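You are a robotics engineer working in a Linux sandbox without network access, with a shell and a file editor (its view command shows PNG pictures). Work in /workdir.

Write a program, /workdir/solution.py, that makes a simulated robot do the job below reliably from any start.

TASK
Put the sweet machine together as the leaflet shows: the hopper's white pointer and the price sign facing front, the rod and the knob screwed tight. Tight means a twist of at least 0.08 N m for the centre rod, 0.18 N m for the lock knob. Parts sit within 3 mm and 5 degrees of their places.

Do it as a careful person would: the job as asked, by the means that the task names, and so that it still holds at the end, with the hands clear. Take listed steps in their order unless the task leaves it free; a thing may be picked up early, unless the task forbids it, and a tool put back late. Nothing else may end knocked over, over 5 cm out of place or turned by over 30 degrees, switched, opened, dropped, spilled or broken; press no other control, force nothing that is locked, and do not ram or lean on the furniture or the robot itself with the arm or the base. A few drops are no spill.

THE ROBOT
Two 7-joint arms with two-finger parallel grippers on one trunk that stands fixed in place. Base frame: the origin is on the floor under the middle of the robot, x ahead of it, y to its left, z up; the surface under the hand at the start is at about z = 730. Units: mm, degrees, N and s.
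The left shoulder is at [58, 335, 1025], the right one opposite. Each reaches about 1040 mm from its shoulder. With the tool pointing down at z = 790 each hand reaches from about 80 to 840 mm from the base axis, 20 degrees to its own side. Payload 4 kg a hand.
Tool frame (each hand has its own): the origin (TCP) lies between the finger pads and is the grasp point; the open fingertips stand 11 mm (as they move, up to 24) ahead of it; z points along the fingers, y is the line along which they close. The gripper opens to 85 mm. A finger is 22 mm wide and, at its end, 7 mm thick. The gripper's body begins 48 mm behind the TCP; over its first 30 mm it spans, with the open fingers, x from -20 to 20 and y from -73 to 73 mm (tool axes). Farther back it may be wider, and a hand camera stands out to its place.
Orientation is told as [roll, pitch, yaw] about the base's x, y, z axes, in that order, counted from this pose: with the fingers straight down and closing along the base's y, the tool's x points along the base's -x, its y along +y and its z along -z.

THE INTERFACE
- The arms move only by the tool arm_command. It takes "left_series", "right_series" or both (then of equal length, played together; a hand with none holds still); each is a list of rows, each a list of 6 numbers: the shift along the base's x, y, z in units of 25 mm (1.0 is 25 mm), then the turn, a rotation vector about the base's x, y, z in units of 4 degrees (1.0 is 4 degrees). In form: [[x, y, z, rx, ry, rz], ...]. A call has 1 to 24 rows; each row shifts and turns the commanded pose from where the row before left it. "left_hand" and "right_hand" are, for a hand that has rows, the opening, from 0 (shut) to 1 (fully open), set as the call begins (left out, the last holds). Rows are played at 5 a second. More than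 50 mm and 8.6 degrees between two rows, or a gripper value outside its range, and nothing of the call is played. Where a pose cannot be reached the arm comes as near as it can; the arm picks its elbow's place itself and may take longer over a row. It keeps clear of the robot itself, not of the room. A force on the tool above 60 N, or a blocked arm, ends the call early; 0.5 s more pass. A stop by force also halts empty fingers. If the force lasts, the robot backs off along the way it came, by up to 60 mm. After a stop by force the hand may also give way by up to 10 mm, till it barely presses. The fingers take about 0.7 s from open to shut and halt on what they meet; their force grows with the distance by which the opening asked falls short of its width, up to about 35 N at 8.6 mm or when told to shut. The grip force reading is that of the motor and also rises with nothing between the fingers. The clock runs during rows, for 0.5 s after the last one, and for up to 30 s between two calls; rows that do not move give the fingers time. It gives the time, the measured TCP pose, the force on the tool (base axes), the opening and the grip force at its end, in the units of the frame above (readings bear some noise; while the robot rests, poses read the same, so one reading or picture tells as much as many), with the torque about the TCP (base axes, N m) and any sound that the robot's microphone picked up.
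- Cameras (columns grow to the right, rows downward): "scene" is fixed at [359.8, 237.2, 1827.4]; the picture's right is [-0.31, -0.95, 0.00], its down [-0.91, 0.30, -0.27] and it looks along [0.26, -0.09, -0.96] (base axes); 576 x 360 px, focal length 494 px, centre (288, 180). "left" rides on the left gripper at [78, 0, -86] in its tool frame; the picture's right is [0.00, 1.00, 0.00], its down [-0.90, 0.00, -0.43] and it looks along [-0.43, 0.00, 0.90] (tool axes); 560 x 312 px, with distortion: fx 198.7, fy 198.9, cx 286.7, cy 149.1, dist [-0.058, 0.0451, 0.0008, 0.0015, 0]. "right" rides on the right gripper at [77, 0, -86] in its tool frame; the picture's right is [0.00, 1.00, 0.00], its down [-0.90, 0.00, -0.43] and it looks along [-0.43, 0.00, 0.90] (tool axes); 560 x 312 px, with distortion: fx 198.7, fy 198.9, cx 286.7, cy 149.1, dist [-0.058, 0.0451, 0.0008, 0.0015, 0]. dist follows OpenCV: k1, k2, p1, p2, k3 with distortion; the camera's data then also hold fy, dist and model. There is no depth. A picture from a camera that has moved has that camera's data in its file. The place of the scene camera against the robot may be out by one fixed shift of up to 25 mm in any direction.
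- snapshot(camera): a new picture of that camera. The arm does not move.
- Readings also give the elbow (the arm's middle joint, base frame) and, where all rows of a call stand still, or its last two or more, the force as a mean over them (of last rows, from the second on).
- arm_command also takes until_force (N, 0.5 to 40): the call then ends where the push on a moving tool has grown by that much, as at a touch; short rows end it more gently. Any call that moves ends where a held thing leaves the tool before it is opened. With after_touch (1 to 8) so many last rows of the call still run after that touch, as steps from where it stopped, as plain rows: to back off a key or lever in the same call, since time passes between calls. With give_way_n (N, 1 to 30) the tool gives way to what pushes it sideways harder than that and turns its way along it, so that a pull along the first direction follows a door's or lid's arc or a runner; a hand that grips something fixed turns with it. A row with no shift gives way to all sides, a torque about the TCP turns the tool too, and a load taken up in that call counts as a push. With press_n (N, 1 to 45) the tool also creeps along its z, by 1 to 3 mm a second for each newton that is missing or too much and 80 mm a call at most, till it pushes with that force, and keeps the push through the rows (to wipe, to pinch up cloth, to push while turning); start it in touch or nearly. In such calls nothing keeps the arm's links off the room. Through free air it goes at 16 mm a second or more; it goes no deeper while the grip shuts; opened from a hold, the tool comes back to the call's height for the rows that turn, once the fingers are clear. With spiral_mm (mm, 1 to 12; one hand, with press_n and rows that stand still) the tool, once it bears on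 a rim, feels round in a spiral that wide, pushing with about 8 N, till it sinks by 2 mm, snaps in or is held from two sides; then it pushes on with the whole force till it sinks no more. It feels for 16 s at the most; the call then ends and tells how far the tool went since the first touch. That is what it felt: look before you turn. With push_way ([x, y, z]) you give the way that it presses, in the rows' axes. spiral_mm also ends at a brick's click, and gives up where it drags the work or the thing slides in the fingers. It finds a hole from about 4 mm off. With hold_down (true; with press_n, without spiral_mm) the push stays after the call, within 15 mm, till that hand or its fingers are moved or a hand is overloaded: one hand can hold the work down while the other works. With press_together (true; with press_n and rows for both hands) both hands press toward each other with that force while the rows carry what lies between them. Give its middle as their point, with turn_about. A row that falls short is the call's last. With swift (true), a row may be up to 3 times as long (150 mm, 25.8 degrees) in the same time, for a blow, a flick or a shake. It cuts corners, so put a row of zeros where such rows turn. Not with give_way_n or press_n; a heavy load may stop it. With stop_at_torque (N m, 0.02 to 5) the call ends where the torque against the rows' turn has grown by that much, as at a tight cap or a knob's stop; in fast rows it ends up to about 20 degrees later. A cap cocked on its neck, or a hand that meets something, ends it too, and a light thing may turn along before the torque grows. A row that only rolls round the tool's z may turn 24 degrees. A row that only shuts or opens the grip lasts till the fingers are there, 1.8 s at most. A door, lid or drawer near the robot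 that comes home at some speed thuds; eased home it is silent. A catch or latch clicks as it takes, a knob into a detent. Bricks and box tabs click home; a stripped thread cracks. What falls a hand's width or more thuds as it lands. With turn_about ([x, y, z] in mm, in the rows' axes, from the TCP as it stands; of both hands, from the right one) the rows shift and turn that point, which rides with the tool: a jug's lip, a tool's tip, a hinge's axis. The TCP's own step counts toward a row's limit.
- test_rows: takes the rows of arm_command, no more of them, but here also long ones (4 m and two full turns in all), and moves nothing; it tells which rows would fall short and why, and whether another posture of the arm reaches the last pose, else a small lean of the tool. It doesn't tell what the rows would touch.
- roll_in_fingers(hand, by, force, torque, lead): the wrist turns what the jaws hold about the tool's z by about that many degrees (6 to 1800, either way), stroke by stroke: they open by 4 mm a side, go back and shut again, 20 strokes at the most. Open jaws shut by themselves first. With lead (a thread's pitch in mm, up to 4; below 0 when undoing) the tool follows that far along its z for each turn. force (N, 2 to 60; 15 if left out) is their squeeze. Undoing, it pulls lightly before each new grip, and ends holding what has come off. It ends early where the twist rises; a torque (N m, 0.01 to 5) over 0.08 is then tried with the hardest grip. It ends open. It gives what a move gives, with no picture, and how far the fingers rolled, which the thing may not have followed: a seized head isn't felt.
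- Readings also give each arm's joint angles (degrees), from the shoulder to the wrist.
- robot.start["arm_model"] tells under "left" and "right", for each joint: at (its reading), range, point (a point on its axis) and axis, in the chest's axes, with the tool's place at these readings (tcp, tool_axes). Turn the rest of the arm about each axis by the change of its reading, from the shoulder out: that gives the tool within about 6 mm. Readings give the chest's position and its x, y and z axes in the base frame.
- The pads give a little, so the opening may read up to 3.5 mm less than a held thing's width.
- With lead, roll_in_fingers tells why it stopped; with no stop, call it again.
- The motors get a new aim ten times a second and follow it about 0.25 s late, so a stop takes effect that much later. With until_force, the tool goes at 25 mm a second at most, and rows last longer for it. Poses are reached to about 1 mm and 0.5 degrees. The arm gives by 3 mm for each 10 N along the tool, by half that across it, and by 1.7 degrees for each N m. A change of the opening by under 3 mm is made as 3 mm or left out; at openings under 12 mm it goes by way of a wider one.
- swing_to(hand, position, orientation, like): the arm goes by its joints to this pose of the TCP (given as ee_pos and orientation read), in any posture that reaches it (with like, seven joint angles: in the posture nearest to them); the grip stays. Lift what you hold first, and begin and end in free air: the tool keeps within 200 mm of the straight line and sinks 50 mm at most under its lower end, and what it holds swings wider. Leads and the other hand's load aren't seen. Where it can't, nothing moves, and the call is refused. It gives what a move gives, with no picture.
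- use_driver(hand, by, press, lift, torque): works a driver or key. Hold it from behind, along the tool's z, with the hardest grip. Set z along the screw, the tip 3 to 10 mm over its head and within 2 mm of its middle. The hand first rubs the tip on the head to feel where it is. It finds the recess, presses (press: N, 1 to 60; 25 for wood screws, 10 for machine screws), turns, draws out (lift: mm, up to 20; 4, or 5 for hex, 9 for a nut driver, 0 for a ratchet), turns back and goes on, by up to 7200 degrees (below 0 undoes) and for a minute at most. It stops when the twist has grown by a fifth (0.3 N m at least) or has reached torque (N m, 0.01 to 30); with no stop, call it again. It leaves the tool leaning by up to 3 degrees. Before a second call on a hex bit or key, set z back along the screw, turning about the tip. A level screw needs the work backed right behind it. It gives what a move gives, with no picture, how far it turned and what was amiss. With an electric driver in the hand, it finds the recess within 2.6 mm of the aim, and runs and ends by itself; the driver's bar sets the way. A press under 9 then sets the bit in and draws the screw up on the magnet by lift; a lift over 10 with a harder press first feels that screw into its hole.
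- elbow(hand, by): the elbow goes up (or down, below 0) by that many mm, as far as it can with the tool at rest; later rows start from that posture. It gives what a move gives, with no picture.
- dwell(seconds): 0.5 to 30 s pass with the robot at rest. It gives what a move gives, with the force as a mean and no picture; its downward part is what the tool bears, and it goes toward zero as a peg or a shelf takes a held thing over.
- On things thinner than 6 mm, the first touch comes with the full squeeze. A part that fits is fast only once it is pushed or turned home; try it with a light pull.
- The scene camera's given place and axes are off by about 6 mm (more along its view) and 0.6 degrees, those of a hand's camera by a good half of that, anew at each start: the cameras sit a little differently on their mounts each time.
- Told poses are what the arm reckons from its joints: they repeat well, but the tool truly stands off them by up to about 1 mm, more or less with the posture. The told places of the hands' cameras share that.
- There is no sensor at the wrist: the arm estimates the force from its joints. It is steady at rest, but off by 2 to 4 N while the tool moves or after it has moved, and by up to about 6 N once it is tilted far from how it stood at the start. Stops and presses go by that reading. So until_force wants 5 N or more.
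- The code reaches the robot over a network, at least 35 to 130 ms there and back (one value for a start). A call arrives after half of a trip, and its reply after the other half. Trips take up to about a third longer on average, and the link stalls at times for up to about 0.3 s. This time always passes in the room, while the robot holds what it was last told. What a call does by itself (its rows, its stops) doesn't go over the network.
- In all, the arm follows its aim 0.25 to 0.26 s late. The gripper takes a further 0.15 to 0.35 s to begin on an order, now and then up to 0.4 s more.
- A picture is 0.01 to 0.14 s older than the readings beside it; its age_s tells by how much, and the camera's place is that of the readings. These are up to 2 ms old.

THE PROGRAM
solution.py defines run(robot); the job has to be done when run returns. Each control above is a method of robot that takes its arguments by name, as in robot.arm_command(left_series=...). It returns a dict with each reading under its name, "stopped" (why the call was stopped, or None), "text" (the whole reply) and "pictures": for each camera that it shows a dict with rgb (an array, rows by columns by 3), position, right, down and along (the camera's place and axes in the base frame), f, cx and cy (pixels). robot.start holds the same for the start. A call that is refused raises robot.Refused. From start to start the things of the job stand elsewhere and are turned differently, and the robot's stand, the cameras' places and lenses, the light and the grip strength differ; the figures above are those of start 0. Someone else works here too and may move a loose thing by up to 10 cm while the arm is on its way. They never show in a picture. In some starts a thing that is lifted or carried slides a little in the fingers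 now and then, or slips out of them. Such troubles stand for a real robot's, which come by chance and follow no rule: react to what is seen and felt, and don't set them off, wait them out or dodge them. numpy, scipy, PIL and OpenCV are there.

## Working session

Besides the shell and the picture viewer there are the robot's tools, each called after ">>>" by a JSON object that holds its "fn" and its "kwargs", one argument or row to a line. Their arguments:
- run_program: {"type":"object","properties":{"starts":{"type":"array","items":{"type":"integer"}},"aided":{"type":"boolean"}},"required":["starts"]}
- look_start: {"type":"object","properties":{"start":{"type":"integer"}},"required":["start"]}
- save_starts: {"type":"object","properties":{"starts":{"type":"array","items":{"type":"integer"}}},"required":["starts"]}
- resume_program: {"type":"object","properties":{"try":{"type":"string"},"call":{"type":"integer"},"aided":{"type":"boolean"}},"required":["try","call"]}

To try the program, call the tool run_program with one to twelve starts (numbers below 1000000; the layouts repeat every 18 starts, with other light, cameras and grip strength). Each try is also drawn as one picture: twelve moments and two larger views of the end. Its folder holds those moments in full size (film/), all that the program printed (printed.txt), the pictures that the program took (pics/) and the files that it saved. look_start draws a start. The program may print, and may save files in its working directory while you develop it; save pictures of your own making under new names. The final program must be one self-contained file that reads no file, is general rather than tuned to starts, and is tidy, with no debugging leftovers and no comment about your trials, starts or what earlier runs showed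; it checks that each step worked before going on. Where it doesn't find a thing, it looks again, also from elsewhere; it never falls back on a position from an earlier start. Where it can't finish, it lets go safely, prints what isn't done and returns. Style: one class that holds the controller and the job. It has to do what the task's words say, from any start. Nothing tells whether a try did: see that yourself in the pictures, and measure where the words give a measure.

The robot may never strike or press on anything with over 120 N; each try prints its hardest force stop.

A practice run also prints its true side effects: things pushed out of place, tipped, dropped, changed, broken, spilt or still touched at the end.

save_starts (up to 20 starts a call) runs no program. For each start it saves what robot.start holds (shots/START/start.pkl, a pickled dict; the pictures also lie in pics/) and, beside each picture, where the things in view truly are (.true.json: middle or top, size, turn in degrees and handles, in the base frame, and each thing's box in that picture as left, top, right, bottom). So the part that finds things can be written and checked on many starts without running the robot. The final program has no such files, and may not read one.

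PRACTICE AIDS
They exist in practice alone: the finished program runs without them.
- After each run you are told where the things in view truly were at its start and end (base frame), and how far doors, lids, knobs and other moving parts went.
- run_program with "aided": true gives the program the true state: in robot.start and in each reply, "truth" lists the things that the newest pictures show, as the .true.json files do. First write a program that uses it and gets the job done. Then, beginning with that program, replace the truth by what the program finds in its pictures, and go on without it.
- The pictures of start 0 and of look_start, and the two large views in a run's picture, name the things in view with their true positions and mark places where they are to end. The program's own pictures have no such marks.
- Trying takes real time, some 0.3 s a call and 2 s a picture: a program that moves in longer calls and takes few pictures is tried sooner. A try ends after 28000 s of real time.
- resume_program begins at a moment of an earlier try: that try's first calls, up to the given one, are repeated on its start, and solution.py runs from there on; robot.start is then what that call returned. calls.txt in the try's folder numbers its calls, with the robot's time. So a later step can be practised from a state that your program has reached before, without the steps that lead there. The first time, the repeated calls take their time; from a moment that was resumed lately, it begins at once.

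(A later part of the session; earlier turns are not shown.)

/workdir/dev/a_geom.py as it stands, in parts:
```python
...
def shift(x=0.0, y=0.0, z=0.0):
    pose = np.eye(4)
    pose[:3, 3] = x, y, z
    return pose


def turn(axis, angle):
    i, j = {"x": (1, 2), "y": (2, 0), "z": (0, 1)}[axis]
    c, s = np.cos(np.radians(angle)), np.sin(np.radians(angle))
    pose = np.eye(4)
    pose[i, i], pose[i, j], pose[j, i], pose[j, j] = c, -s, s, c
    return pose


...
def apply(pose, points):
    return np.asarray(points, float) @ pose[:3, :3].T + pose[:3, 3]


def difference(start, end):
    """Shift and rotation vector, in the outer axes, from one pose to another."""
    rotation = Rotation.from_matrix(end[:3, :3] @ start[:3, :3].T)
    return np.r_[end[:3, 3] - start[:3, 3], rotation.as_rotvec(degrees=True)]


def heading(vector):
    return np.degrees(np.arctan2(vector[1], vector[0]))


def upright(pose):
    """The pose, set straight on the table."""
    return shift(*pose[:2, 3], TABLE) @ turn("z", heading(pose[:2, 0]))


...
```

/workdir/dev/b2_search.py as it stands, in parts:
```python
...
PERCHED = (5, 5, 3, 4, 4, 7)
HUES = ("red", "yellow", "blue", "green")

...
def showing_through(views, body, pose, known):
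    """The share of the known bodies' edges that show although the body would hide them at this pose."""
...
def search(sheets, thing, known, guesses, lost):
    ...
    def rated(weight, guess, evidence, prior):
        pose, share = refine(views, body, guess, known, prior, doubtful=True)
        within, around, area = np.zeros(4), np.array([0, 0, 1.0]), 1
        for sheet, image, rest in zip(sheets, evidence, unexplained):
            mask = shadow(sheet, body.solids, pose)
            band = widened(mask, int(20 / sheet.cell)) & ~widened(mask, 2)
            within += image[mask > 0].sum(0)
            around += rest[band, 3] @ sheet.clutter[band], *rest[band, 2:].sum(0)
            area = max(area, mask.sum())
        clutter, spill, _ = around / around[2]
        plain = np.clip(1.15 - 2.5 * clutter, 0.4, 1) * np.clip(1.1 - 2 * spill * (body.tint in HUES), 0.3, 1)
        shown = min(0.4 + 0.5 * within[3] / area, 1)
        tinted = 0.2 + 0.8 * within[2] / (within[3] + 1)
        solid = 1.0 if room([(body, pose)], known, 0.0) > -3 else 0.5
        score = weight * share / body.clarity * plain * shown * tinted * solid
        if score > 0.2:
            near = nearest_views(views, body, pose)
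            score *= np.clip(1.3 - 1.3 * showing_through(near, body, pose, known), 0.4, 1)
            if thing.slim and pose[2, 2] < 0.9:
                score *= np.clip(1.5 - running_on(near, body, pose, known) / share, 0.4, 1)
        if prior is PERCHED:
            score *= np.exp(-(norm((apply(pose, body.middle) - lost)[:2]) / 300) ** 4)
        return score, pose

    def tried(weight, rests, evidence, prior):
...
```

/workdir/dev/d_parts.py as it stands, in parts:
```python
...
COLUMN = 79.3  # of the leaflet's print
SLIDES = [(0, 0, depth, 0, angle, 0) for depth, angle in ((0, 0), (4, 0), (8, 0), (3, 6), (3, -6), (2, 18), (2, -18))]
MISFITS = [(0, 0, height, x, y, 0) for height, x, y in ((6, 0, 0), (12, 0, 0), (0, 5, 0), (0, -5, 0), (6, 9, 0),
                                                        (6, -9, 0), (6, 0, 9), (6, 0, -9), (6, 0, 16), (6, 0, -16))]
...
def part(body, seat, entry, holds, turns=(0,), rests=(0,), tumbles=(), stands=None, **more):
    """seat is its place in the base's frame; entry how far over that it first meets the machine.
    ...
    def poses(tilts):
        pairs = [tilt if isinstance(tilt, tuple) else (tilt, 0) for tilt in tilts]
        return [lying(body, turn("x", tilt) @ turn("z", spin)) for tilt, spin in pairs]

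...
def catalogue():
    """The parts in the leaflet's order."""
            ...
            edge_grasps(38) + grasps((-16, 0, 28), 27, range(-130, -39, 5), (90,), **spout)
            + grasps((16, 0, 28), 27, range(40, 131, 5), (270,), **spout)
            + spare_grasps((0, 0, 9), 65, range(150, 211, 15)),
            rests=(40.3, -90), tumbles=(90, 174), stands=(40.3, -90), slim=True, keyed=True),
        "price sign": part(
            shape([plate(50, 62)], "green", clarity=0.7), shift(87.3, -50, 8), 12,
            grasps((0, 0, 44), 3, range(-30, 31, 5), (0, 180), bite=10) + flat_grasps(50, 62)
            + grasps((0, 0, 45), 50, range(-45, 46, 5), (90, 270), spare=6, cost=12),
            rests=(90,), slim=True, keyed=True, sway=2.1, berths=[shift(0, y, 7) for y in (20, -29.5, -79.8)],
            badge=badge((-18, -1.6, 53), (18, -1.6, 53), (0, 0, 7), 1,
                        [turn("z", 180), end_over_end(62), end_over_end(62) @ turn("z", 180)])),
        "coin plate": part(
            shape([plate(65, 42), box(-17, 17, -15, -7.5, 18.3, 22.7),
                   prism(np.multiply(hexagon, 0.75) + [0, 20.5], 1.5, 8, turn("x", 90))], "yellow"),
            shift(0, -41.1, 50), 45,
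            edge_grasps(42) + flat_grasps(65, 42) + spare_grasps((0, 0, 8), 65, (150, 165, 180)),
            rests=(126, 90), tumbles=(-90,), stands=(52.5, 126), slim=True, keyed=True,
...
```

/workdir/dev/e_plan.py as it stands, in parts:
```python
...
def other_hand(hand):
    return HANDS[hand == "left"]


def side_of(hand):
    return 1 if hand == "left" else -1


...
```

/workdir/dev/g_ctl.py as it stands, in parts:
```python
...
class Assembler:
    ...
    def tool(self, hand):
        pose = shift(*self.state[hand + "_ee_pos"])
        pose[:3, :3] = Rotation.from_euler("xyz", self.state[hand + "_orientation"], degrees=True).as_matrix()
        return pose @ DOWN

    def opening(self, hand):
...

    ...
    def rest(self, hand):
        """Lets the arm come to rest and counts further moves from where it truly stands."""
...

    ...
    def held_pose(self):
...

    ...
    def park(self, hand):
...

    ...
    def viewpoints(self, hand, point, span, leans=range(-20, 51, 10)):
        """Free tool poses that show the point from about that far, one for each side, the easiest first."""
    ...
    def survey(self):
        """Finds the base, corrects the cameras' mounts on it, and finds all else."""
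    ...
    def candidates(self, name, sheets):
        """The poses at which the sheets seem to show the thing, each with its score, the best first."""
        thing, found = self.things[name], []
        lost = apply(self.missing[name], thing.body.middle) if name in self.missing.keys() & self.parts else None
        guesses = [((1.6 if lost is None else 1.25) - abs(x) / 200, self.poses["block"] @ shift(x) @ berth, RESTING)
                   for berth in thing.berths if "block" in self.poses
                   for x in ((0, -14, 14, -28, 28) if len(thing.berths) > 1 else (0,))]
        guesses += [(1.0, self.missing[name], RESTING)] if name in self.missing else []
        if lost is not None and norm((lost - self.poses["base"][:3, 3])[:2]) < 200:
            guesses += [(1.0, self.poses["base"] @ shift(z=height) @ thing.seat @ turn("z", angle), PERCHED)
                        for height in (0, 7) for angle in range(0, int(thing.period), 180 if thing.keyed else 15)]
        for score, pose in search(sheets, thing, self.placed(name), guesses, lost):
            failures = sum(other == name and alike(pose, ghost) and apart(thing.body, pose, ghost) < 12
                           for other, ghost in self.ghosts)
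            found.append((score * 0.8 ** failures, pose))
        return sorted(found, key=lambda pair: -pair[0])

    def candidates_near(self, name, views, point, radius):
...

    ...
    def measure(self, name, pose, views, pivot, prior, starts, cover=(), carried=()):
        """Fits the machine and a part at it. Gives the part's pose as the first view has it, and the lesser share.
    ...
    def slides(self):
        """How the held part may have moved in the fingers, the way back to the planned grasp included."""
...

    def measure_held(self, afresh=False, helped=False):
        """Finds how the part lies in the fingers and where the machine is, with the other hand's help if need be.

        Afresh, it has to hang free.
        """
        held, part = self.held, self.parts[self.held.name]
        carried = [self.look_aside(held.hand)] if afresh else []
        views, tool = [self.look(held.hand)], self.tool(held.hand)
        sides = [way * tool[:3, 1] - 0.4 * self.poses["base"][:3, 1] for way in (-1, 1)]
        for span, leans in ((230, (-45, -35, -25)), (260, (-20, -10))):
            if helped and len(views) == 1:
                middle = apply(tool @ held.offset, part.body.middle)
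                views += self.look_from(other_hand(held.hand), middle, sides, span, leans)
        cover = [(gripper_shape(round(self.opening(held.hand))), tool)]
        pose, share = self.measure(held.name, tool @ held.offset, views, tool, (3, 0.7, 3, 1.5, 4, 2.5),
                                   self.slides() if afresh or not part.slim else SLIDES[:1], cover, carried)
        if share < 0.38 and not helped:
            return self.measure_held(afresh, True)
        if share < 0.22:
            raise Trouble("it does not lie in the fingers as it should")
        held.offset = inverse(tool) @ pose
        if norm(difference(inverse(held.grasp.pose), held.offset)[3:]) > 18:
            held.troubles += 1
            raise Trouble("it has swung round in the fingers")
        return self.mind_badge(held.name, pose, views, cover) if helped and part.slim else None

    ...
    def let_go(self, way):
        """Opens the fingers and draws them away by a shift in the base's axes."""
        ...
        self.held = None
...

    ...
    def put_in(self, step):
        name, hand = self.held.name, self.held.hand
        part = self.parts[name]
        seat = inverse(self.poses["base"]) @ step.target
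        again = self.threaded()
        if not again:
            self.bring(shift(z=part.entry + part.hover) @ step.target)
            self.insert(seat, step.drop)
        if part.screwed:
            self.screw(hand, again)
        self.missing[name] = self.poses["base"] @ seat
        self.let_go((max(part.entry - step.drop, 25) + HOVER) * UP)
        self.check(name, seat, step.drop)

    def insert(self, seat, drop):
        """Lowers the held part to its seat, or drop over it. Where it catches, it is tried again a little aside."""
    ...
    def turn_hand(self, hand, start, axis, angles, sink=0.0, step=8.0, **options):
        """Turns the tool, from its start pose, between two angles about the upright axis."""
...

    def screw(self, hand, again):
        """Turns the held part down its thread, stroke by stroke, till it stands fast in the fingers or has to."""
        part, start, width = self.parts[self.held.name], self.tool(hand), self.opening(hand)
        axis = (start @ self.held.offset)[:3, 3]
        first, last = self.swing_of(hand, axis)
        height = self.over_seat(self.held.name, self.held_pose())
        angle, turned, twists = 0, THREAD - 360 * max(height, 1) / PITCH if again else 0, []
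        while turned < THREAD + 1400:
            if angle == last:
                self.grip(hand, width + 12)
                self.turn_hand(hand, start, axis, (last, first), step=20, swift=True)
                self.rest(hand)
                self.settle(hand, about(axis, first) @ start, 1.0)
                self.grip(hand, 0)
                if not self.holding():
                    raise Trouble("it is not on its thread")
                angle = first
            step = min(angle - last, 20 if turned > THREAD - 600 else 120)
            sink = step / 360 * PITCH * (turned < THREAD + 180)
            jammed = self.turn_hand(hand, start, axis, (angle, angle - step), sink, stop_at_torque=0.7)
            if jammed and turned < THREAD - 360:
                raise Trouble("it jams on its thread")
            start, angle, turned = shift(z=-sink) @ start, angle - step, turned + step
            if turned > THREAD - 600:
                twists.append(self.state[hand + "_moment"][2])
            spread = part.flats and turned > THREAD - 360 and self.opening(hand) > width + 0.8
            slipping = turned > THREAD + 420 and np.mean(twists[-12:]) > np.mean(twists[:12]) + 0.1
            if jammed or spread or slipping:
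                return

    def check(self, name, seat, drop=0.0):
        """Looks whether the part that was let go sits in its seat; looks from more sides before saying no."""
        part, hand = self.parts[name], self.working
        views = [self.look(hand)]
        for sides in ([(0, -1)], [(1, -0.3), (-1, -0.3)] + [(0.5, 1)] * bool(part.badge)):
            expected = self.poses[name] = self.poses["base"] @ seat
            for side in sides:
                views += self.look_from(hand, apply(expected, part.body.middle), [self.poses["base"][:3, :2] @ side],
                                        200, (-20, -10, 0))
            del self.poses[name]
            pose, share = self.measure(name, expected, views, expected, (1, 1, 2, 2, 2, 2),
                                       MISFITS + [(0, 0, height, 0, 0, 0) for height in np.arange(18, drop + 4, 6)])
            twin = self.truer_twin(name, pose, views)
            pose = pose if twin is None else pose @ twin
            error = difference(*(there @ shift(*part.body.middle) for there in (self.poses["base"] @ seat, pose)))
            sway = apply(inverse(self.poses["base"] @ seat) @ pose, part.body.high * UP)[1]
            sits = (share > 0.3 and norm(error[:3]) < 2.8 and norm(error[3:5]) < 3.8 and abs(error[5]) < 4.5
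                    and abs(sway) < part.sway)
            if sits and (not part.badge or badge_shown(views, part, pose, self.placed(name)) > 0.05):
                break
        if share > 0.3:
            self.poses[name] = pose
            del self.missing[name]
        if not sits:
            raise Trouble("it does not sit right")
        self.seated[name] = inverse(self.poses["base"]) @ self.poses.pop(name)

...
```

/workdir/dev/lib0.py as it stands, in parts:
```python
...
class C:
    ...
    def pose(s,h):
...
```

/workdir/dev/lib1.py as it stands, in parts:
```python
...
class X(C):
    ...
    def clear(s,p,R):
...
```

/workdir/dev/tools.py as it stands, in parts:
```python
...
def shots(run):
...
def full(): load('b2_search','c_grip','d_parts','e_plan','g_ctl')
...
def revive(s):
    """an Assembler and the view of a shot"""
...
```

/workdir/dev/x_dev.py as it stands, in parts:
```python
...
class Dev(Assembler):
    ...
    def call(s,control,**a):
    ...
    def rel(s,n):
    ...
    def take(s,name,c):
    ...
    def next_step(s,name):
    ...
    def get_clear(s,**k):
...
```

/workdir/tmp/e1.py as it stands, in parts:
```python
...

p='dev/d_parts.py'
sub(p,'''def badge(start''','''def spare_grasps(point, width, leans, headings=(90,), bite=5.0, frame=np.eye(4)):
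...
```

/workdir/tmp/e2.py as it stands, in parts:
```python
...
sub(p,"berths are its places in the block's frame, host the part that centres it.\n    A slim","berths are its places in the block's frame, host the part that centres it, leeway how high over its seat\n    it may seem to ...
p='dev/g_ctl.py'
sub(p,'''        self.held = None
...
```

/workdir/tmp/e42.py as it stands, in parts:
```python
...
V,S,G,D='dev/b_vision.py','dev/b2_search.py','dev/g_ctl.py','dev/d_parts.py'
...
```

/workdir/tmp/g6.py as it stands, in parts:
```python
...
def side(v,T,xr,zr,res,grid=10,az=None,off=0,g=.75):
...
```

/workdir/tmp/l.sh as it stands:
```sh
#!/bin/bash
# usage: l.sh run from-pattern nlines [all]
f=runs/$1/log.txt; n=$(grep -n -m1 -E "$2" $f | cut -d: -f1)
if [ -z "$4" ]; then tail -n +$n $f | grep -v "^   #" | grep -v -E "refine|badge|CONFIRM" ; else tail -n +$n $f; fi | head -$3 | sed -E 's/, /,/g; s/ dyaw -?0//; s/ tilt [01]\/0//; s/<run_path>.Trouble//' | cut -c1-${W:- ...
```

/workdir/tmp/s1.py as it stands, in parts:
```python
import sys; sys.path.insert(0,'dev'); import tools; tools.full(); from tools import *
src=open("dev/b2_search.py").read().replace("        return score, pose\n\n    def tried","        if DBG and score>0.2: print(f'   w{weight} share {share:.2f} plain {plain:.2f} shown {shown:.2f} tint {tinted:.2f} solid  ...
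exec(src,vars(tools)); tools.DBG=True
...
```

```bash
cd /workdir && export OMP_NUM_THREADS=1 && cat > tmp/sc.py <<'EOF'
"""score terms: sc.py RUN name ids lostpic"""
import sys,re; sys.path.insert(0,'dev'); import tools; tools.full()
src=open('dev/b2_search.py').read().replace("        return score, pose\n","        TERMS.append((score,np.int32(apply(pose,body.middle)),round(float(np.degrees(np.arccos(min(1,pose[2,2]))))),np.array([weight,share,plain,shown,tinted,solid])))\n        return score, pose\n")
tools.TERMS=[]; exec(src,tools.__dict__); from tools import *
run,name=sys.argv[1:3]; S=shots(run)
for ids in eval(sys.argv[3]):
    a=revive(S[ids[-1]])[0]; a.ghosts=[]; V=[revive(S[i])[1] for i in ids]; a.poses.pop(name,None)
    a.missing[name]=a.poses['base']@shift(z=float(sys.argv[4]))@a.parts[name].seat; TERMS.clear()
    a.candidates_near(name,V,apply(a.missing[name],a.parts[name].body.middle),150)
    print(ids); [print('  ',round(t[0],2),*t[1:]) for t in sorted(TERMS,key=lambda t:-t[0])[:3]]
EOF
python tmp/sc.py 027_start39 "price sign" "[(74,75,76),(77,78,79),(90,91,92),(105,106,107),(108,109,110)]" 27
```

```text
(74, 75, 76)
   0.3 [ 676 -127  772] 2 [1.   0.62 1.   1.   0.57 1.  ]
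   0.3 [ 676 -127  772] 2 [1.   0.62 1.   1.   0.57 1.  ]
   0.14 [ 677 -128  768] 3 [1.   0.65 1.   1.   0.56 0.5 ]
(77, 78, 79)
   0.36 [ 673 -127  768] 4 [1.   0.54 1.   1.   0.7  1.  ]
   0.36 [ 673 -127  768] 4 [1.   0.54 1.   1.   0.7  1.  ]
   0.17 [ 673 -126  768] 5 [1.   0.51 1.   1.   0.71 0.5 ]
(90, 91, 92)
   0.24 [ 672 -126  768] 6 [1.   0.64 1.   1.   0.72 0.5 ]
   0.24 [ 672 -126  768] 6 [1.   0.64 1.   1.   0.72 0.5 ]
   0.24 [ 673 -126  769] 6 [1.   0.62 1.   1.   0.72 0.5 ]
(105, 106, 107)
   0.29 [ 672 -128  795] 0 [1.   0.41 1.   1.   0.59 1.  ]
   0.16 [ 670 -125  768] 2 [1.   0.52 1.   1.   0.67 0.5 ]
   0.16 [ 670 -125  768] 2 [1.   0.52 1.   1.   0.67 0.5 ]
(108, 109, 110)
   0.22 [ 674 -124  795] 0 [1.   0.31 1.   1.   0.62 1.  ]
   0.19 [ 668 -126  768] 0 [1.   0.51 1.   1.   0.76 0.5 ]
   0.19 [ 668 -126  768] 0 [1.   0.51 1.   1.   0.76 0.5 ]
```

```bash
cd /workdir && export OMP_NUM_THREADS=1 && cat > tmp/vp.py <<'EOF'
import sys,glob,os; sys.path.insert(0,'dev'); import tools; tools.full(); from tools import *
for d in sorted(x for g in sys.argv[1:] for x in glob.glob('runs/'+g)):
    run=os.path.basename(d); S=shots(run)
    for i,s in enumerate(S[:-2]):
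        if s['tag'].startswith('look_aside') and s['held'] and catalogue.__call__ and s['held']['name'] in('price sign','coin plate','chute plate') and S[i+2]['cam']==s['cam']:
            a,v=revive(S[i+1]); h=other_hand(a.held.hand); mid=apply(a.held_pose(),a.parts[a.held.name].body.middle); out=[]
            for span,leans in ((230,(-45,-35,-25)),(260,(-20,-10)),(330,(-55,-45,-35,-25)),(230,(-55,))):
                out.append([(o.facing,round(o.cost,1)) for o in a.viewpoints(h,mid,span,leans) if o.side[1]*side_of(h)>0.4])
            print(run,i,a.held.name,h,np.int32(mid),out,flush=True)
EOF
python tmp/vp.py "02[3-7]*" | sed 's/np.float64//g' | cut -c1-260; W=200 tmp/l.sh 027_start39 "PIC 50 " 8 all | grep -E "^   #|PIC" | sed -E 's/ q=\[[^]]*\]//'; grep -n -A12 "^def looking_at" dev/e_plan.py
```

```text
023_start21 66 price sign left [ 675 -127  795] [[], [], [(270, (2.2)), (300, (2.2)), (330, (3.4))], [(330, (4.4)), (300, (5.4))]]
024_start27 62 price sign left [632 -29 797] [[(330, (5.7))], [], [(270, (2.2)), (300, (2.2)), (330, (3.9))], [(300, (5.4))]]
024_start27 72 price sign left [632 -27 796] [[(330, (5.6))], [], [(270, (2.2)), (300, (2.2)), (330, (3.9))], [(300, (5.4)), (330, (5.4))]]
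024_start28 62 price sign left [636 -30 796] [[(330, (4.6))], [], [(270, (2.2)), (300, (2.2)), (330, (3.9))], [(330, (5.2)), (270, (5.4)), (300, (5.4))]]
025_start29 42 chute plate right [ 551 -158  859] [[], [], [(60, (2.2)), (90, (2.2)), (30, (2.4))], [(60, (5.4)), (90, (5.4))]]
027_start36 86 coin plate right [692 125 861] [[], [], [(60, (2.2)), (90, (2.2)), (30, (3.6))], [(30, (4.8)), (60, (5.4)), (90, (5.4))]]
027_start39 50 price sign left [ 674 -126  795] [[], [], [(270, (2.2)), (300, (2.2)), (330, (3.4))], [(330, (4.4)), (300, (5.4))]]
027_start39 54 price sign left [ 676 -126  796] [[], [], [(270, (2.2)), (300, (2.2)), (330, (3.4))], [(330, (4.4)), (300, (5.4))]]
027_start39 58 price sign left [ 673 -127  795] [[], [], [(270, (2.2)), (300, (2.2)), (330, (3.4))], [(330, (4.4)), (300, (5.4))]]
  PIC 50 right look_aside<measure_held<insert<put_in price sign
   #224 t=405.8 r arm_c n=8 {'until_force': 10} -> [674.2,-124.0,833.9] F[0.4,-0.1,0.8] M[-0.04,0.17,-0.02] o=2.7  
  PIC 51 right measure_held<insert<put_in price sign
21:def looking_at(point, facing, lean, span):
22-    """The tool's pose whose camera has the point before it, over the fingers."""
23-    return shift(*point) @ turn("z", facing) @ turn("y", lean) @ DOWN @ shift(*-(CAMERA + span * SIGHT))
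24-
25-
26-def make_arm(model, chest):
27-    shoulder, elbow, wrist = np.array(model["point"])[[1, 3, 5]]
28-    return Record(shoulder=shoulder + chest, upper=norm(elbow - shoulder), fore=norm(wrist - elbow),
29-                  hand=norm(np.array(model["tcp"]) - wrist),
30-                  roll_sign=-np.sign(np.dot(model["axis"][6], model["tool_axes"][2])))
31-
32-
33-def posture(arm, poses):
```

```bash
cd /workdir && export OMP_NUM_THREADS=1 && grep -n -A28 "^def part" dev/d_parts.py && python - <<'EOF'
import sys; sys.path.insert(0,'tmp'); from ed import *
g='dev/g_ctl.py'
sub(g,'''((230, (-45, -35, -25)), (260, (-20, -10))):''','''((230, (-45, -35, -25)), (260, (-20, -10)), (330, (-45, -35, -25))):''')
sub(g,'''        pose, share = self.measure(held.name, tool @ held.offset, views, tool, (3, 0.7, 3, 1.5, 4, 2.5),
                                   self.slides() if afresh or not part.slim else SLIDES[:1], cover, carried)''','''        edge_on = part.slim and len(views + carried) == 1
        pose, share = self.measure(held.name, tool @ held.offset, views, tool, (3, 0.7, 3, 1.5, 4, 2.5),
                                   SLIDES[:1] if edge_on else self.slides(), cover, carried)''')
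sub('dev/d_parts.py','''SLIDES = [(0, 0, depth, 0, angle, 0) for depth, angle in ((0, 0), (4, 0), (8, 0), (3, 6), (3, -6), (2, 18), (2, -18))]''',
'''SLIDES = [(0, 0, depth, 0, angle, 0)
          for depth, angle in ((0, 0), (4, 0), (8, 0), (13, 0), (3, 6), (3, -6), (2, 18), (2, -18))]''')
sub(g,'''                        for height in (0, 7) for angle in range(0, int(thing.period), 180 if thing.keyed else 15)]
''','''                        for height in (0, 7) for angle in range(0, int(thing.period), 180 if thing.keyed else 15)]
            guesses += [(1.0, self.poses["base"] @ thing.seat @ turn("x", lean), SNUG)
                        for lean in (-6, -3, 0, 3, 6) if thing.tippy]
''')
sub('dev/b2_search.py','''HUES = (''','''SNUG = (1, 1, 0.5, 1.5, 1.5, 2)
HUES = (''')
sub('dev/b2_search.py','''            score *= np.clip(1.3 - 1.3 * showing_through(near, body, pose, known), 0.4, 1)
''','''            if prior is not SNUG:
                score *= np.clip(1.3 - 1.3 * showing_through(near, body, pose, known), 0.4, 1)
''')
sub('dev/d_parts.py','sway=2.1','tippy=True')
sub(g,'''and abs(sway) < part.sway)''','''and not (part.tippy and abs(sway) > 2.1))''')
sub(g,'''        for sides in ([(0, -1)], [(1, -0.3), (-1, -0.3)] + [(0.5, 1)] * bool(part.badge)):
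''','''        around = [(0, -1), (1, -0.3), (-1, -0.3)] + [(0.5, 1)] * bool(part.badge)
        for sides in (around[:1 + part.tippy], around[1 + part.tippy:]):
''')
sub(g,'''        self.missing[name] = self.poses["base"] @ seat
        self.let_go(''','''        if part.tippy:
            self.wedge(hand)
        self.missing[name] = self.poses["base"] @ seat
        self.let_go(''')
sub(g,'''    def screw(self, hand, again):''','''    def wedge(self, hand):
        """Turns the held plate in its wide slot till it just bears on both walls, so that it stays upright."""
        self.turn_hand(hand, shift(z=0.5) @ self.tool(hand), self.held_pose()[:3, 3], (0, 4), step=0.25,
                       stop_at_torque=0.15)
        self.rest(hand)

    def screw(self, hand, again):''')
EOF
grep -n "sway" dev/[a-g]*.py
```

```text
123:def part(body, seat, entry, holds, turns=(0,), rests=(0,), tumbles=(), stands=None, **more):
124-    """seat is its place in the base's frame; entry how far over that it first meets the machine.
125-
126-    turns are the turns about z that are as good as the seat. rests are the tilts about x, some after a turn
127-    about z, at which it lies on the table; tumbles those after a fall, stands those at which it can be put down.
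128-    berths are its places in the block's frame, host the part that centres it, leeway how high over its seat
129-    it may seem to stop when it is home, sway how far its top may stand off to the front or the back.
130-    A slim part needs a second camera to tell how it lies in the fingers; a keyed one fits only at its exact turn.
131-    It is measured at hover over its entry, and lowered with push. From guided down the post holds it in line;
132-    play is how far off it still goes in.
133-    """
134-    def poses(tilts):
135-        pairs = [tilt if isinstance(tilt, tuple) else (tilt, 0) for tilt in tilts]
136-        return [lying(body, turn("x", tilt) @ turn("z", spin)) for tilt, spin in pairs]
137-
138-    traits = dict(screwed=False, flats=False, slim=False, badge=None, berths=(), host=None, leeway=2.8, hover=HOVER,
139-                  keyed=False, guided=0, push=6, play=0.85, sway=np.inf) | more
140-    return Record(body=body, seat=seat, entry=entry, grasps=holds, turns=turns, rests=poses(rests),
141-                  tumbles=poses(tumbles), stands=poses(stands or rests[:1]),
142-                  period=1 if turns is ALL_ROUND else 360 / len(turns), **traits)
143-
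144-
145-def fixtures():
146-    """The things that stay where they are."""
147-    shapes = dict(base=base_shape(), leaflet=leaflet_shape(), block=block_shape())
148-    return {name: Record(body=body, rests=[shift(z=TABLE)], tumbles=[], period=360, badge=None, berths=(), slim=False)
149-            for name, body in shapes.items()}
150-
151-
dev/d_parts.py:130:    it may seem to stop when it is home, sway how far its top may stand off to the front or the back.
dev/d_parts.py:140:                  keyed=False, guided=0, push=6, play=0.85, sway=np.inf) | more
dev/g_ctl.py:790:            sway = apply(inverse(self.poses["base"] @ seat) @ pose, part.body.high * UP)[1]
dev/g_ctl.py:792:                    and not (part.tippy and abs(sway) > 2.1))
```

```bash
cd /workdir && export OMP_NUM_THREADS=1 && python - <<'EOF'
import sys; sys.path.insert(0,'tmp'); from ed import *
d='dev/d_parts.py'
sub(d,'sway=np.inf','tippy=False')
sub(d,'''it may seem to stop when it is home, sway how far its top may stand off to the front or the back.''','''it may seem to stop when it is home. A tippy part has room to lean in its seat.''')
EOF
python tmp/sc.py 027_start39 "price sign" "[(74,75,76),(77,78,79),(90,91,92),(105,106,107),(108,109,110)]" 27; cat dev/x_run.py dev/build.sh
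cat > dev/x_sign.py <<'EOF'
Base=Dev
class Dev(Base):
    def wedge(s,hand):
        start,axis=shift(z=0.5)@s.tool(hand),s.held_pose()[:3,3]; out=[]
        top=s.top
        for a in np.arange(0,abs(top),0.5)*np.sign(top):
            s.turn_hand(hand,start,axis,(a,a+0.5*np.sign(top)),step=0.25); s.call('dwell',seconds=0.5)
            out.append((round(float(difference(start,s.tool(hand))[5]),1),s.state[hand+'_moment'][2],s.opening(hand)))
        s.rest(hand); print('wedge',top,*out)
    def assemble(s):
        s.survey(); n='price sign'
        for s.top in (4,3,-3,2.5,3,-3):
            try:
                s.take(n,s.next_step(n)); s.put_in(s.next_step(n))
            except Trouble as t:
                print(t); s.get_clear()
            print(s.rel(n),s.T['base']['centre'],s.T['base']['yaw'],round(heading(s.poses['base'][:2,0]),1))
            if n in s.seated: s.poses[n]=s.poses['base']@s.seated.pop(n)
        s.park(s.working)
EOF
dev/build.sh x_dev.py x_sign.py x_run.py
```

```text
(74, 75, 76)
   0.53 [ 674 -126  768] 5 [1.   0.62 1.   1.   0.6  1.  ]
   0.52 [ 675 -126  768] 2 [1.   0.62 1.   1.   0.59 1.  ]
   0.52 [ 675 -126  768] 2 [1.   0.62 1.   1.   0.58 1.  ]
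(77, 78, 79)
   0.56 [ 673 -127  768] 5 [1.   0.55 1.   1.   0.71 1.  ]
   0.53 [ 674 -127  768] 3 [1.   0.53 1.   1.   0.69 1.  ]
   0.52 [ 675 -127  768] 2 [1.   0.52 1.   1.   0.69 1.  ]
(90, 91, 92)
   0.57 [ 674 -126  768] 4 [1.   0.57 1.   1.   0.7  1.  ]
   0.54 [ 675 -126  768] 2 [1.   0.56 1.   1.   0.67 1.  ]
   0.46 [ 675 -126  768] 1 [1.   0.48 1.   1.   0.67 1.  ]
(105, 106, 107)
   0.45 [ 671 -125  768] 5 [1.   0.49 1.   1.   0.64 1.  ]
   0.45 [ 671 -125  768] 4 [1.   0.49 1.   1.   0.64 1.  ]
   0.41 [ 671 -126  768] 2 [1.   0.47 1.   1.   0.6  1.  ]
(108, 109, 110)
   0.5 [ 671 -126  768] 5 [1.   0.48 1.   1.   0.73 1.  ]
   0.3 [ 669 -126  769] 1 [1.   0.56 1.   1.   0.75 0.5 ]
   0.28 [ 669 -126  768] 2 [1.   0.53 1.   1.   0.75 0.5 ]


def run(robot):
    np.set_printoptions(suppress=True); cv2.setNumThreads(1)
    d=Dev(robot); d.assemble(); print('pecks',{k[:7]:v for k,v in d.pecks.items() if v>2},'pics',d.npic,'cpu',round(time.process_time()))
#!/bin/bash
cd /workdir/dev; cat a_geom.py b_vision.py b2_search.py c_grip.py d_parts.py e_plan.py g_ctl.py "$@" > ../solution.py
```

>>> {"fn": "run_program", "kwargs": {
  "starts": [37],
  "aided": true
}}

```text
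start 37: the program ran to its end; ended at 836 s after 488 calls; force stops 0; side effects: none; picture: runs/028_start37/film.png
truly, at the start (base frame, mm): sweet machine base middle [564.0, -105.0, 805.0], turned -91.0 degrees; coin box middle [432.0, -198.0, 770.0], turned -102.0 degrees; catch dish middle [356.0, -154.0, 737.0], turned 78.0 degrees; chute plate middle [343.0, -233.0, 739.0], turned 5.0 degrees; coin plate middle [402.0, -507.0, 739.0], turned 78.0 degrees; price sign middle [538.0, -448.0, 768.0], turned -107.0 degrees; hopper middle [654.0, 263.0, 750.0], turned 0.0 degrees; dosing wheel middle [448.0, -309.0, 741.0], turned -117.0 degrees; stirrer middle [408.0, -20.0, 738.0], turned -69.0 degrees; large ring middle [403.0, 296.0, 738.0], turned 179.0 degrees; globe middle [565.0, 98.0, 777.0], turned -139.0 degrees; small ring middle [406.0, 116.0, 737.0], turned 94.0 degrees; domed lid middle [595.0, -282.0, 743.0], turned -101.0 degrees; centre rod middle [589.0, -464.0, 789.0], turned -107.0 degrees; lock knob middle [422.0, -111.0, 740.0], turned -73.0 degrees; parts block middle [519.0, -442.0, 743.0], turned -107.0 degrees
truly, at the end (base frame, mm): sweet machine base middle [564.0, -105.0, 805.0], turned -91.0 degrees; coin box middle [432.0, -198.0, 770.0], turned -102.0 degrees; catch dish middle [356.0, -154.0, 737.0], turned 78.0 degrees; chute plate middle [343.0, -233.0, 739.0], turned 5.0 degrees; coin plate middle [402.0, -507.0, 739.0], turned 78.0 degrees; price sign middle [538.0, -161.0, 769.0], turned -92.0 degrees; hopper middle [654.0, 263.0, 750.0], turned 0.0 degrees; dosing wheel middle [448.0, -309.0, 741.0], turned -117.0 degrees; stirrer middle [408.0, -20.0, 738.0], turned -69.0 degrees; large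 ring middle [403.0, 296.0, 738.0], turned 179.0 degrees; globe middle [565.0, 98.0, 777.0], turned -139.0 degrees; small ring middle [406.0, 116.0, 737.0], turned 94.0 degrees; domed lid middle [595.0, -282.0, 743.0], turned -101.0 degrees; centre rod middle [589.0, -464.0, 789.0], turned -107.0 degrees; lock knob middle [422.0, -111.0, 740.0], turned -73.0 degrees; red tape gun middle [511.0, 619.0, 759.0], turned 10.0 degrees
wedge 4 (0.0, 0.2, 2.8) (0.6, 0.0, 3.2) (1.1, -0.21, 3.2) (1.7, -0.33, 3.6) (2.0, -0.35, 3.6) (2.7, -0.37, 4.0) (3.1, -0.4, 4.0) (3.8, -0.41, 4.4)
TRUE off [-0.2, -0.4, 0.0] yaw 1 tilt 0 [564.0, -105.0, 805.0] -91.0 -91.4
wedge 3 (0.5, 0.07, 2.8) (0.9, 0.02, 3.2) (1.2, -0.08, 3.2) (1.3, -0.12, 3.2) (1.8, -0.27, 3.2) (2.3, -0.38, 3.6)
TRUE off [-0.2, -0.4, 0.0] yaw 1 tilt 0 [564.0, -105.0, 805.0] -91.0 -91.3
wedge -3 (-0.4, 0.24, 2.8) (-0.8, 0.22, 3.2) (-1.1, 0.24, 3.2) (-1.6, 0.38, 3.2) (-2.3, 0.51, 3.6) (-2.5, 0.53, 3.6)
TRUE off [-1.2, -0.4, 0.0] yaw -2 tilt 0 [564.0, -105.0, 805.0] -91.0 -91.4
wedge 2.5 (0.3, -0.01, 2.8) (0.6, -0.24, 3.2) (1.0, -0.26, 3.2) (1.4, -0.32, 3.2) (1.7, -0.39, 3.2)
TRUE off [-0.2, -0.4, 0.0] yaw 1 tilt 0 [564.0, -105.0, 805.0] -91.0 -91.4
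wedge 3 (0.5, -0.14, 2.8) (1.0, -0.19, 2.8) (1.5, -0.32, 3.2) (2.1, -0.5, 3.2) (2.5, -0.56, 3.6) (2.9, -0.6, 3.6)
TRUE off [-0.2, -0.4, 0.0] yaw 0 tilt 0 [564.0, -105.0, 805.0] -91.0 -91.3
wedge -3 (-0.5, 0.0, 2.8) (-1.0, 0.06, 2.8) (-1.3, 0.17, 3.2) (-1.6, 0.26, 3.2) (-2.1, 0.44, 3.2) (-2.6, 0.52, 3.6)
TRUE off [-0.2, -0.4, 0.0] yaw -1 tilt 0 [564.0, -105.0, 805.0] -91.0 -91.5
pecks {'price s': 6} pics 83 cpu 102
```

```bash
cd /workdir && export OMP_NUM_THREADS=1 && python - <<'EOF'
import sys; sys.path.insert(0,'tmp'); from ed import *
sub('dev/g_ctl.py','''(0, 4), step=0.25,
                       stop_at_torque=0.15)''','''(0, 3), step=0.25)''')
EOF
dev/build.sh x_dev.py x_run.py; python -c "import solution"; du -sh runs; df -h /workdir | tail -1
```

```text
3.0G	runs
/dev/vda        252G  4.5G   77G   6% /
```

>>> {"fn": "run_program", "kwargs": {
  "starts": [40,41,42,43,44,52],
  "aided": true
}}

```text
start 40: the program ran to its end; ended at 1840 s after 998 calls; force stops 0; side effects: none; picture: runs/029_start40/film.png
truly, at the start (base frame, mm): sweet machine base middle [603.0, -96.0, 805.0], turned -94.0 degrees; coin box middle [438.0, -276.0, 770.0], turned -114.0 degrees; catch dish middle [526.0, -305.0, 737.0], turned -84.0 degrees; chute plate middle [460.0, -442.0, 743.0], turned 66.0 degrees; coin plate middle [444.0, -145.0, 739.0], turned -96.0 degrees; price sign middle [592.0, -426.0, 768.0], turned -56.0 degrees; hopper middle [609.0, 364.0, 750.0], turned 178.0 degrees; dosing wheel middle [789.0, -487.0, 741.0], turned 100.0 degrees; stirrer middle [437.0, 30.0, 738.0], turned -90.0 degrees; large ring middle [480.0, 317.0, 738.0], turned 92.0 degrees; globe middle [734.0, 138.0, 777.0], turned 75.0 degrees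; small ring middle [448.0, 137.0, 737.0], turned -10.0 degrees; domed lid middle [639.0, -272.0, 743.0], turned -98.0 degrees; centre rod middle [636.0, -396.0, 789.0], turned -56.0 degrees; lock knob middle [421.0, -40.0, 740.0], turned 65.0 degrees; parts block middle [575.0, -437.0, 743.0], turned -56.0 degrees
truly, at the end (base frame, mm): sweet machine base middle [603.0, -96.0, 805.0], turned -94.0 degrees; catch dish middle [554.0, -63.0, 749.0], turned -118.0 degrees; chute plate middle [578.0, -64.0, 761.0], turned -94.0 degrees; coin plate middle [582.0, -65.0, 801.0], turned -94.0 degrees; price sign middle [574.0, -152.0, 769.0], turned -93.0 degrees; hopper middle [622.0, -67.0, 839.0], turned -94.0 degrees; dosing wheel middle [630.0, -68.0, 842.0], turned 146.0 degrees; stirrer middle [629.0, -68.0, 861.0], turned 86.0 degrees; large ring middle [629.0, -66.0, 839.0], turned -49.0 degrees; globe middle [629.0, -68.0, 894.0], turned 5.0 degrees; small ring middle [629.0, -69.0, 937.0], turned -120.0 degrees; domed lid middle [630.0, -69.0, 951.0], turned -134.0 degrees; centre rod middle [630.0, -68.0, 923.0], turned -71.0 degrees; lock knob middle [630.0, -68.0, 975.0], turned 47.0 degrees; red tape gun middle [561.0, 619.0, 759.0], turned 10.0 degrees; parts block middle [575.0, -438.0, 743.0], turned -56.0 degrees
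The sweet machine is together.
pecks {'coin pl': 3} pics 138 cpu 156

start 41: the program ran to its end; ended at 2141 s after 1175 calls; force stops 0; side effects: none; picture: runs/029_start41/film.png
truly, at the start (base frame, mm): sweet machine base middle [692.0, 57.0, 805.0], turned -91.0 degrees; coin box middle [591.0, -378.0, 770.0], turned -179.0 degrees; catch dish middle [510.0, -207.0, 737.0], turned -117.0 degrees; chute plate middle [510.0, -92.0, 739.0], turned -36.0 degrees; coin plate middle [700.0, -403.0, 739.0], turned 59.0 degrees; price sign middle [551.0, -302.0, 768.0], turned -90.0 degrees; hopper middle [735.0, 463.0, 750.0], turned 27.0 degrees; dosing wheel middle [838.0, -300.0, 741.0], turned 93.0 degrees; stirrer middle [494.0, 134.0, 738.0], turned 10.0 degrees; large ring middle [557.0, 488.0, 738.0], turned -80.0 degrees; globe middle [708.0, 267.0, 777.0], turned -78.0 degrees; small ring middle [550.0, 320.0, 737.0], turned 2.0 degrees; domed lid middle [701.0, -140.0, 743.0], turned 95.0 degrees; centre rod middle [604.0, -302.0, 789.0], turned -90.0 degrees; lock knob middle [573.0, -3.0, 740.0], turned 141.0 degrees; parts block middle [531.0, -302.0, 743.0], turned -90.0 degrees
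truly, at the end (base frame, mm): sweet machine base middle [692.0, 57.0, 805.0], turned -92.0 degrees; catch dish middle [642.0, 89.0, 749.0], turned -103.0 degrees; chute plate middle [666.0, 88.0, 761.0], turned -92.0 degrees; coin plate middle [670.0, 87.0, 801.0], turned -92.0 degrees; price sign middle [665.0, 0.0, 769.0], turned -91.0 degrees; hopper middle [711.0, 87.0, 839.0], turned -92.0 degrees; dosing wheel middle [717.0, 86.0, 842.0], turned 148.0 degrees; stirrer middle [717.0, 86.0, 861.0], turned 88.0 degrees; large ring middle [717.0, 87.0, 839.0], turned 175.0 degrees; globe middle [717.0, 87.0, 894.0], turned -171.0 degrees; small ring middle [717.0, 87.0, 937.0], turned 118.0 degrees; domed lid middle [717.0, 86.0, 951.0], turned 87.0 degrees; centre rod middle [717.0, 86.0, 923.0], turned -75.0 degrees; lock knob middle [717.0, 86.0, 975.0], turned 61.0 degrees; clothes peg middle [550.0, -680.0, 728.0], turned -70.0 degrees; parts block middle [531.0, -302.0, 743.0], turned -90.0 degrees
domed lid: the fingers miss it; trying again
  found domed lid 663 -186 743 err [0.7, -0.9, 0.4] dyaw 0 tilt 0/0
The sweet machine is together.
pecks {'coin pl': 7, 'domed l': 3, 'lock kn': 7} pics 151 cpu 159

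start 42: the program ran to its end; ended at 1996 s after 1150 calls; force stops 0; side effects: none; picture: runs/029_start42/film.png
truly, at the start (base frame, mm): sweet machine base middle [603.0, -158.0, 805.0], turned -94.0 degrees; coin box middle [452.0, -576.0, 770.0], turned -142.0 degrees; catch dish middle [414.0, -260.0, 737.0], turned -57.0 degrees; chute plate middle [432.0, -380.0, 739.0], turned 32.0 degrees; coin plate middle [764.0, -376.0, 739.0], turned 77.0 degrees; price sign middle [559.0, -458.0, 768.0], turned -89.0 degrees; hopper middle [725.0, 346.0, 750.0], turned -44.0 degrees; dosing wheel middle [750.0, -486.0, 741.0], turned 96.0 degrees; stirrer middle [443.0, -64.0, 738.0], turned 72.0 degrees; large ring middle [539.0, 255.0, 738.0], turned -3.0 degrees; globe middle [595.0, 75.0, 777.0], turned 118.0 degrees; small ring middle [427.0, 113.0, 737.0], turned -144.0 degrees; domed lid middle [656.0, -348.0, 743.0], turned 4.0 degrees; centre rod middle [612.0, -457.0, 789.0], turned -89.0 degrees; lock knob middle [449.0, -173.0, 740.0], turned -149.0 degrees; parts block middle [539.0, -458.0, 743.0], turned -89.0 degrees
truly, at the end (base frame, mm): sweet machine base middle [603.0, -158.0, 805.0], turned -95.0 degrees; catch dish middle [555.0, -125.0, 749.0], turned -46.0 degrees; chute plate middle [579.0, -126.0, 761.0], turned -95.0 degrees; coin plate middle [583.0, -126.0, 801.0], turned -95.0 degrees; price sign middle [574.0, -213.0, 769.0], turned -94.0 degrees; hopper middle [624.0, -130.0, 839.0], turned -95.0 degrees; dosing wheel middle [632.0, -130.0, 842.0], turned 30.0 degrees; stirrer middle [631.0, -130.0, 861.0], turned -95.0 degrees; large ring middle [631.0, -131.0, 839.0], turned -11.0 degrees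; globe middle [632.0, -130.0, 894.0], turned 126.0 degrees; small ring middle [631.0, -129.0, 937.0], turned -45.0 degrees; domed lid middle [632.0, -130.0, 951.0], turned -93.0 degrees; centre rod middle [631.0, -130.0, 923.0], turned -71.0 degrees; lock knob middle [631.0, -130.0, 975.0], turned -20.0 degrees; parts block middle [539.0, -458.0, 743.0], turned -89.0 degrees; red tape gun middle [561.0, 569.0, 759.0], turned 10.0 degrees
large ring: it slipped from the fingers; trying again
  found large ring 561 191 738 err [-0.0, -0.1, -0.3] dyaw 0 tilt 0/0
The sweet machine is together.
pecks {'price s': 8, 'hopper': 8, 'globe': 3} pics 150 cpu 156

start 43: the program ran to its end; ended at 2251 s after 1240 calls; force stops 0; side effects: none; picture: runs/029_start43/film.png
truly, at the start (base frame, mm): sweet machine base middle [573.0, -150.0, 805.0], turned -96.0 degrees; coin box middle [516.0, -355.0, 770.0], turned -4.0 degrees; catch dish middle [410.0, -291.0, 737.0], turned 176.0 degrees; chute plate middle [388.0, -580.0, 739.0], turned 45.0 degrees; coin plate middle [488.0, -582.0, 739.0], turned -55.0 degrees; price sign middle [499.0, -459.0, 768.0], turned -96.0 degrees; hopper middle [592.0, 295.0, 750.0], turned -127.0 degrees; dosing wheel middle [645.0, -515.0, 741.0], turned 156.0 degrees; stirrer middle [409.0, -22.0, 738.0], turned -130.0 degrees; large ring middle [431.0, 372.0, 738.0], turned -126.0 degrees; globe middle [609.0, 28.0, 777.0], turned -83.0 degrees; small ring middle [430.0, 134.0, 737.0], turned -74.0 degrees; domed lid middle [683.0, -346.0, 743.0], turned -72.0 degrees; centre rod middle [552.0, -465.0, 789.0], turned -96.0 degrees; lock knob middle [364.0, -114.0, 740.0], turned -136.0 degrees; parts block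 middle [479.0, -457.0, 743.0], turned -96.0 degrees
truly, at the end (base frame, mm): sweet machine base middle [573.0, -150.0, 805.0], turned -96.0 degrees; catch dish middle [526.0, -115.0, 749.0], turned -39.0 degrees; chute plate middle [550.0, -117.0, 761.0], turned -96.0 degrees; coin plate middle [554.0, -117.0, 801.0], turned -96.0 degrees; price sign middle [543.0, -203.0, 769.0], turned -95.0 degrees; hopper middle [594.0, -121.0, 839.0], turned -96.0 degrees; dosing wheel middle [601.0, -122.0, 842.0], turned 24.0 degrees; stirrer middle [602.0, -122.0, 861.0], turned 174.0 degrees; large ring middle [601.0, -122.0, 839.0], turned 33.0 degrees; globe middle [602.0, -122.0, 894.0], turned -168.0 degrees; small ring middle [603.0, -122.0, 937.0], turned 23.0 degrees; domed lid middle [602.0, -123.0, 951.0], turned -173.0 degrees; centre rod middle [601.0, -122.0, 923.0], turned -122.0 degrees; lock knob middle [601.0, -122.0, 975.0], turned 170.0 degrees; red tape gun middle [511.0, 569.0, 759.0], turned 10.0 degrees; parts block middle [479.0, -456.0, 743.0], turned -97.0 degrees
coin plate: it slipped from the fingers; trying again
  found coin plate 528 -298 739 err [0.8, 0.2, -0.8] dyaw 1 tilt 126/126
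globe: it slipped from the fingers; trying again
  found globe 595 29 777 err [0.7, -0.5, 0.9] dyaw -0 tilt 0/0
small ring: it slipped from the fingers; trying again
  found small ring 463 106 737 err [0.4, -0.4, -0.1] dyaw 0 tilt 0/180
lock knob: it slipped from the fingers; trying again
  found lock knob 406 -98 740 err [0.9, 0.3, -0.4] dyaw 0 tilt 0/0
The sweet machine is together.
pecks {'small r': 3} pics 169 cpu 216

start 44: the program ran to its end; ended at 1767 s after 977 calls; force stops 0; side effects: none; picture: runs/029_start44/film.png
truly, at the start (base frame, mm): sweet machine base middle [565.0, -160.0, 805.0], turned -176.0 degrees; coin box middle [511.0, -311.0, 770.0], turned 99.0 degrees; catch dish middle [367.0, -198.0, 737.0], turned -97.0 degrees; chute plate middle [355.0, -388.0, 739.0], turned -55.0 degrees; coin plate middle [438.0, -578.0, 739.0], turned -37.0 degrees; price sign middle [487.0, -465.0, 768.0], turned -90.0 degrees; hopper middle [544.0, 298.0, 750.0], turned -108.0 degrees; dosing wheel middle [652.0, -519.0, 741.0], turned 139.0 degrees; stirrer middle [393.0, -60.0, 738.0], turned 37.0 degrees; large ring middle [386.0, 313.0, 738.0], turned -164.0 degrees; globe middle [609.0, 31.0, 777.0], turned 74.0 degrees; small ring middle [380.0, 138.0, 737.0], turned 18.0 degrees; domed lid middle [621.0, -340.0, 743.0], turned -120.0 degrees; centre rod middle [540.0, -465.0, 789.0], turned -90.0 degrees; lock knob middle [476.0, -36.0, 740.0], turned -66.0 degrees; parts block middle [467.0, -465.0, 743.0], turned -90.0 degrees
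truly, at the end (base frame, mm): sweet machine base middle [564.0, -161.0, 805.0], turned -176.0 degrees; coin box middle [598.0, -210.0, 782.0], turned -176.0 degrees; catch dish middle [591.0, -108.0, 749.0], turned 87.0 degrees; chute plate middle [592.0, -131.0, 761.0], turned -176.0 degrees; coin plate middle [592.0, -136.0, 801.0], turned -176.0 degrees; price sign middle [506.0, -140.0, 769.0], turned -175.0 degrees; hopper middle [595.0, -177.0, 839.0], turned -176.0 degrees; dosing wheel middle [596.0, -183.0, 842.0], turned -55.0 degrees; stirrer middle [596.0, -184.0, 861.0], turned -86.0 degrees; large ring middle [595.0, -183.0, 839.0], turned 49.0 degrees; globe middle [595.0, -183.0, 894.0], turned -103.0 degrees; small ring middle [595.0, -184.0, 937.0], turned -114.0 degrees; domed lid middle [595.0, -183.0, 951.0], turned 62.0 degrees; centre rod middle [596.0, -183.0, 923.0], turned -177.0 degrees; lock knob middle [596.0, -183.0, 975.0], turned 73.0 degrees; red tape gun middle [511.0, 569.0, 759.0], turned 10.0 degrees
The sweet machine is together.
pecks {'small r': 3} pics 145 cpu 157

start 52: the program ran to its end; ended at 1964 s after 1137 calls; force stops 0; side effects: none; picture: runs/029_start52/film.png
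truly, at the start (base frame, mm): sweet machine base middle [629.0, -80.0, 805.0], turned -6.0 degrees; coin box middle [481.0, -346.0, 770.0], turned 100.0 degrees; catch dish middle [433.0, -250.0, 737.0], turned 14.0 degrees; chute plate middle [769.0, -525.0, 739.0], turned 31.0 degrees; coin plate middle [533.0, -207.0, 739.0], turned 130.0 degrees; price sign middle [576.0, -462.0, 768.0], turned -97.0 degrees; hopper middle [676.0, 342.0, 750.0], turned -56.0 degrees; dosing wheel middle [866.0, -313.0, 741.0], turned -159.0 degrees; stirrer middle [478.0, 15.0, 738.0], turned 14.0 degrees; large ring middle [492.0, 323.0, 738.0], turned -104.0 degrees; globe middle [675.0, 114.0, 777.0], turned -93.0 degrees; small ring middle [487.0, 187.0, 737.0], turned -64.0 degrees; domed lid middle [633.0, -323.0, 743.0], turned 149.0 degrees; centre rod middle [629.0, -469.0, 789.0], turned -97.0 degrees; lock knob middle [484.0, -99.0, 740.0], turned 42.0 degrees; parts block middle [557.0, -460.0, 743.0], turned -97.0 degrees
truly, at the end (base frame, mm): sweet machine base middle [629.0, -79.0, 805.0], turned -6.0 degrees; coin box middle [605.0, -25.0, 782.0], turned -6.0 degrees; catch dish middle [595.0, -127.0, 749.0], turned -52.0 degrees; chute plate middle [597.0, -103.0, 761.0], turned -6.0 degrees; coin plate middle [597.0, -99.0, 801.0], turned -6.0 degrees; price sign middle [684.0, -110.0, 769.0], turned -5.0 degrees; hopper middle [602.0, -58.0, 839.0], turned -6.0 degrees; dosing wheel middle [602.0, -51.0, 842.0], turned -126.0 degrees; stirrer middle [602.0, -51.0, 861.0], turned -96.0 degrees; large ring middle [601.0, -52.0, 839.0], turned -33.0 degrees; globe middle [602.0, -51.0, 894.0], turned -99.0 degrees; small ring middle [601.0, -50.0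, 937.0], turned 170.0 degrees; domed lid middle [602.0, -51.0, 951.0], turned 140.0 degrees; centre rod middle [602.0, -51.0, 923.0], turned -27.0 degrees; lock knob middle [602.0, -51.0, 975.0], turned 48.0 degrees; parts block middle [556.0, -460.0, 743.0], turned -97.0 degrees
The sweet machine is together.
pecks {'coin bo': 3, 'hopper': 16} pics 151 cpu 166
```

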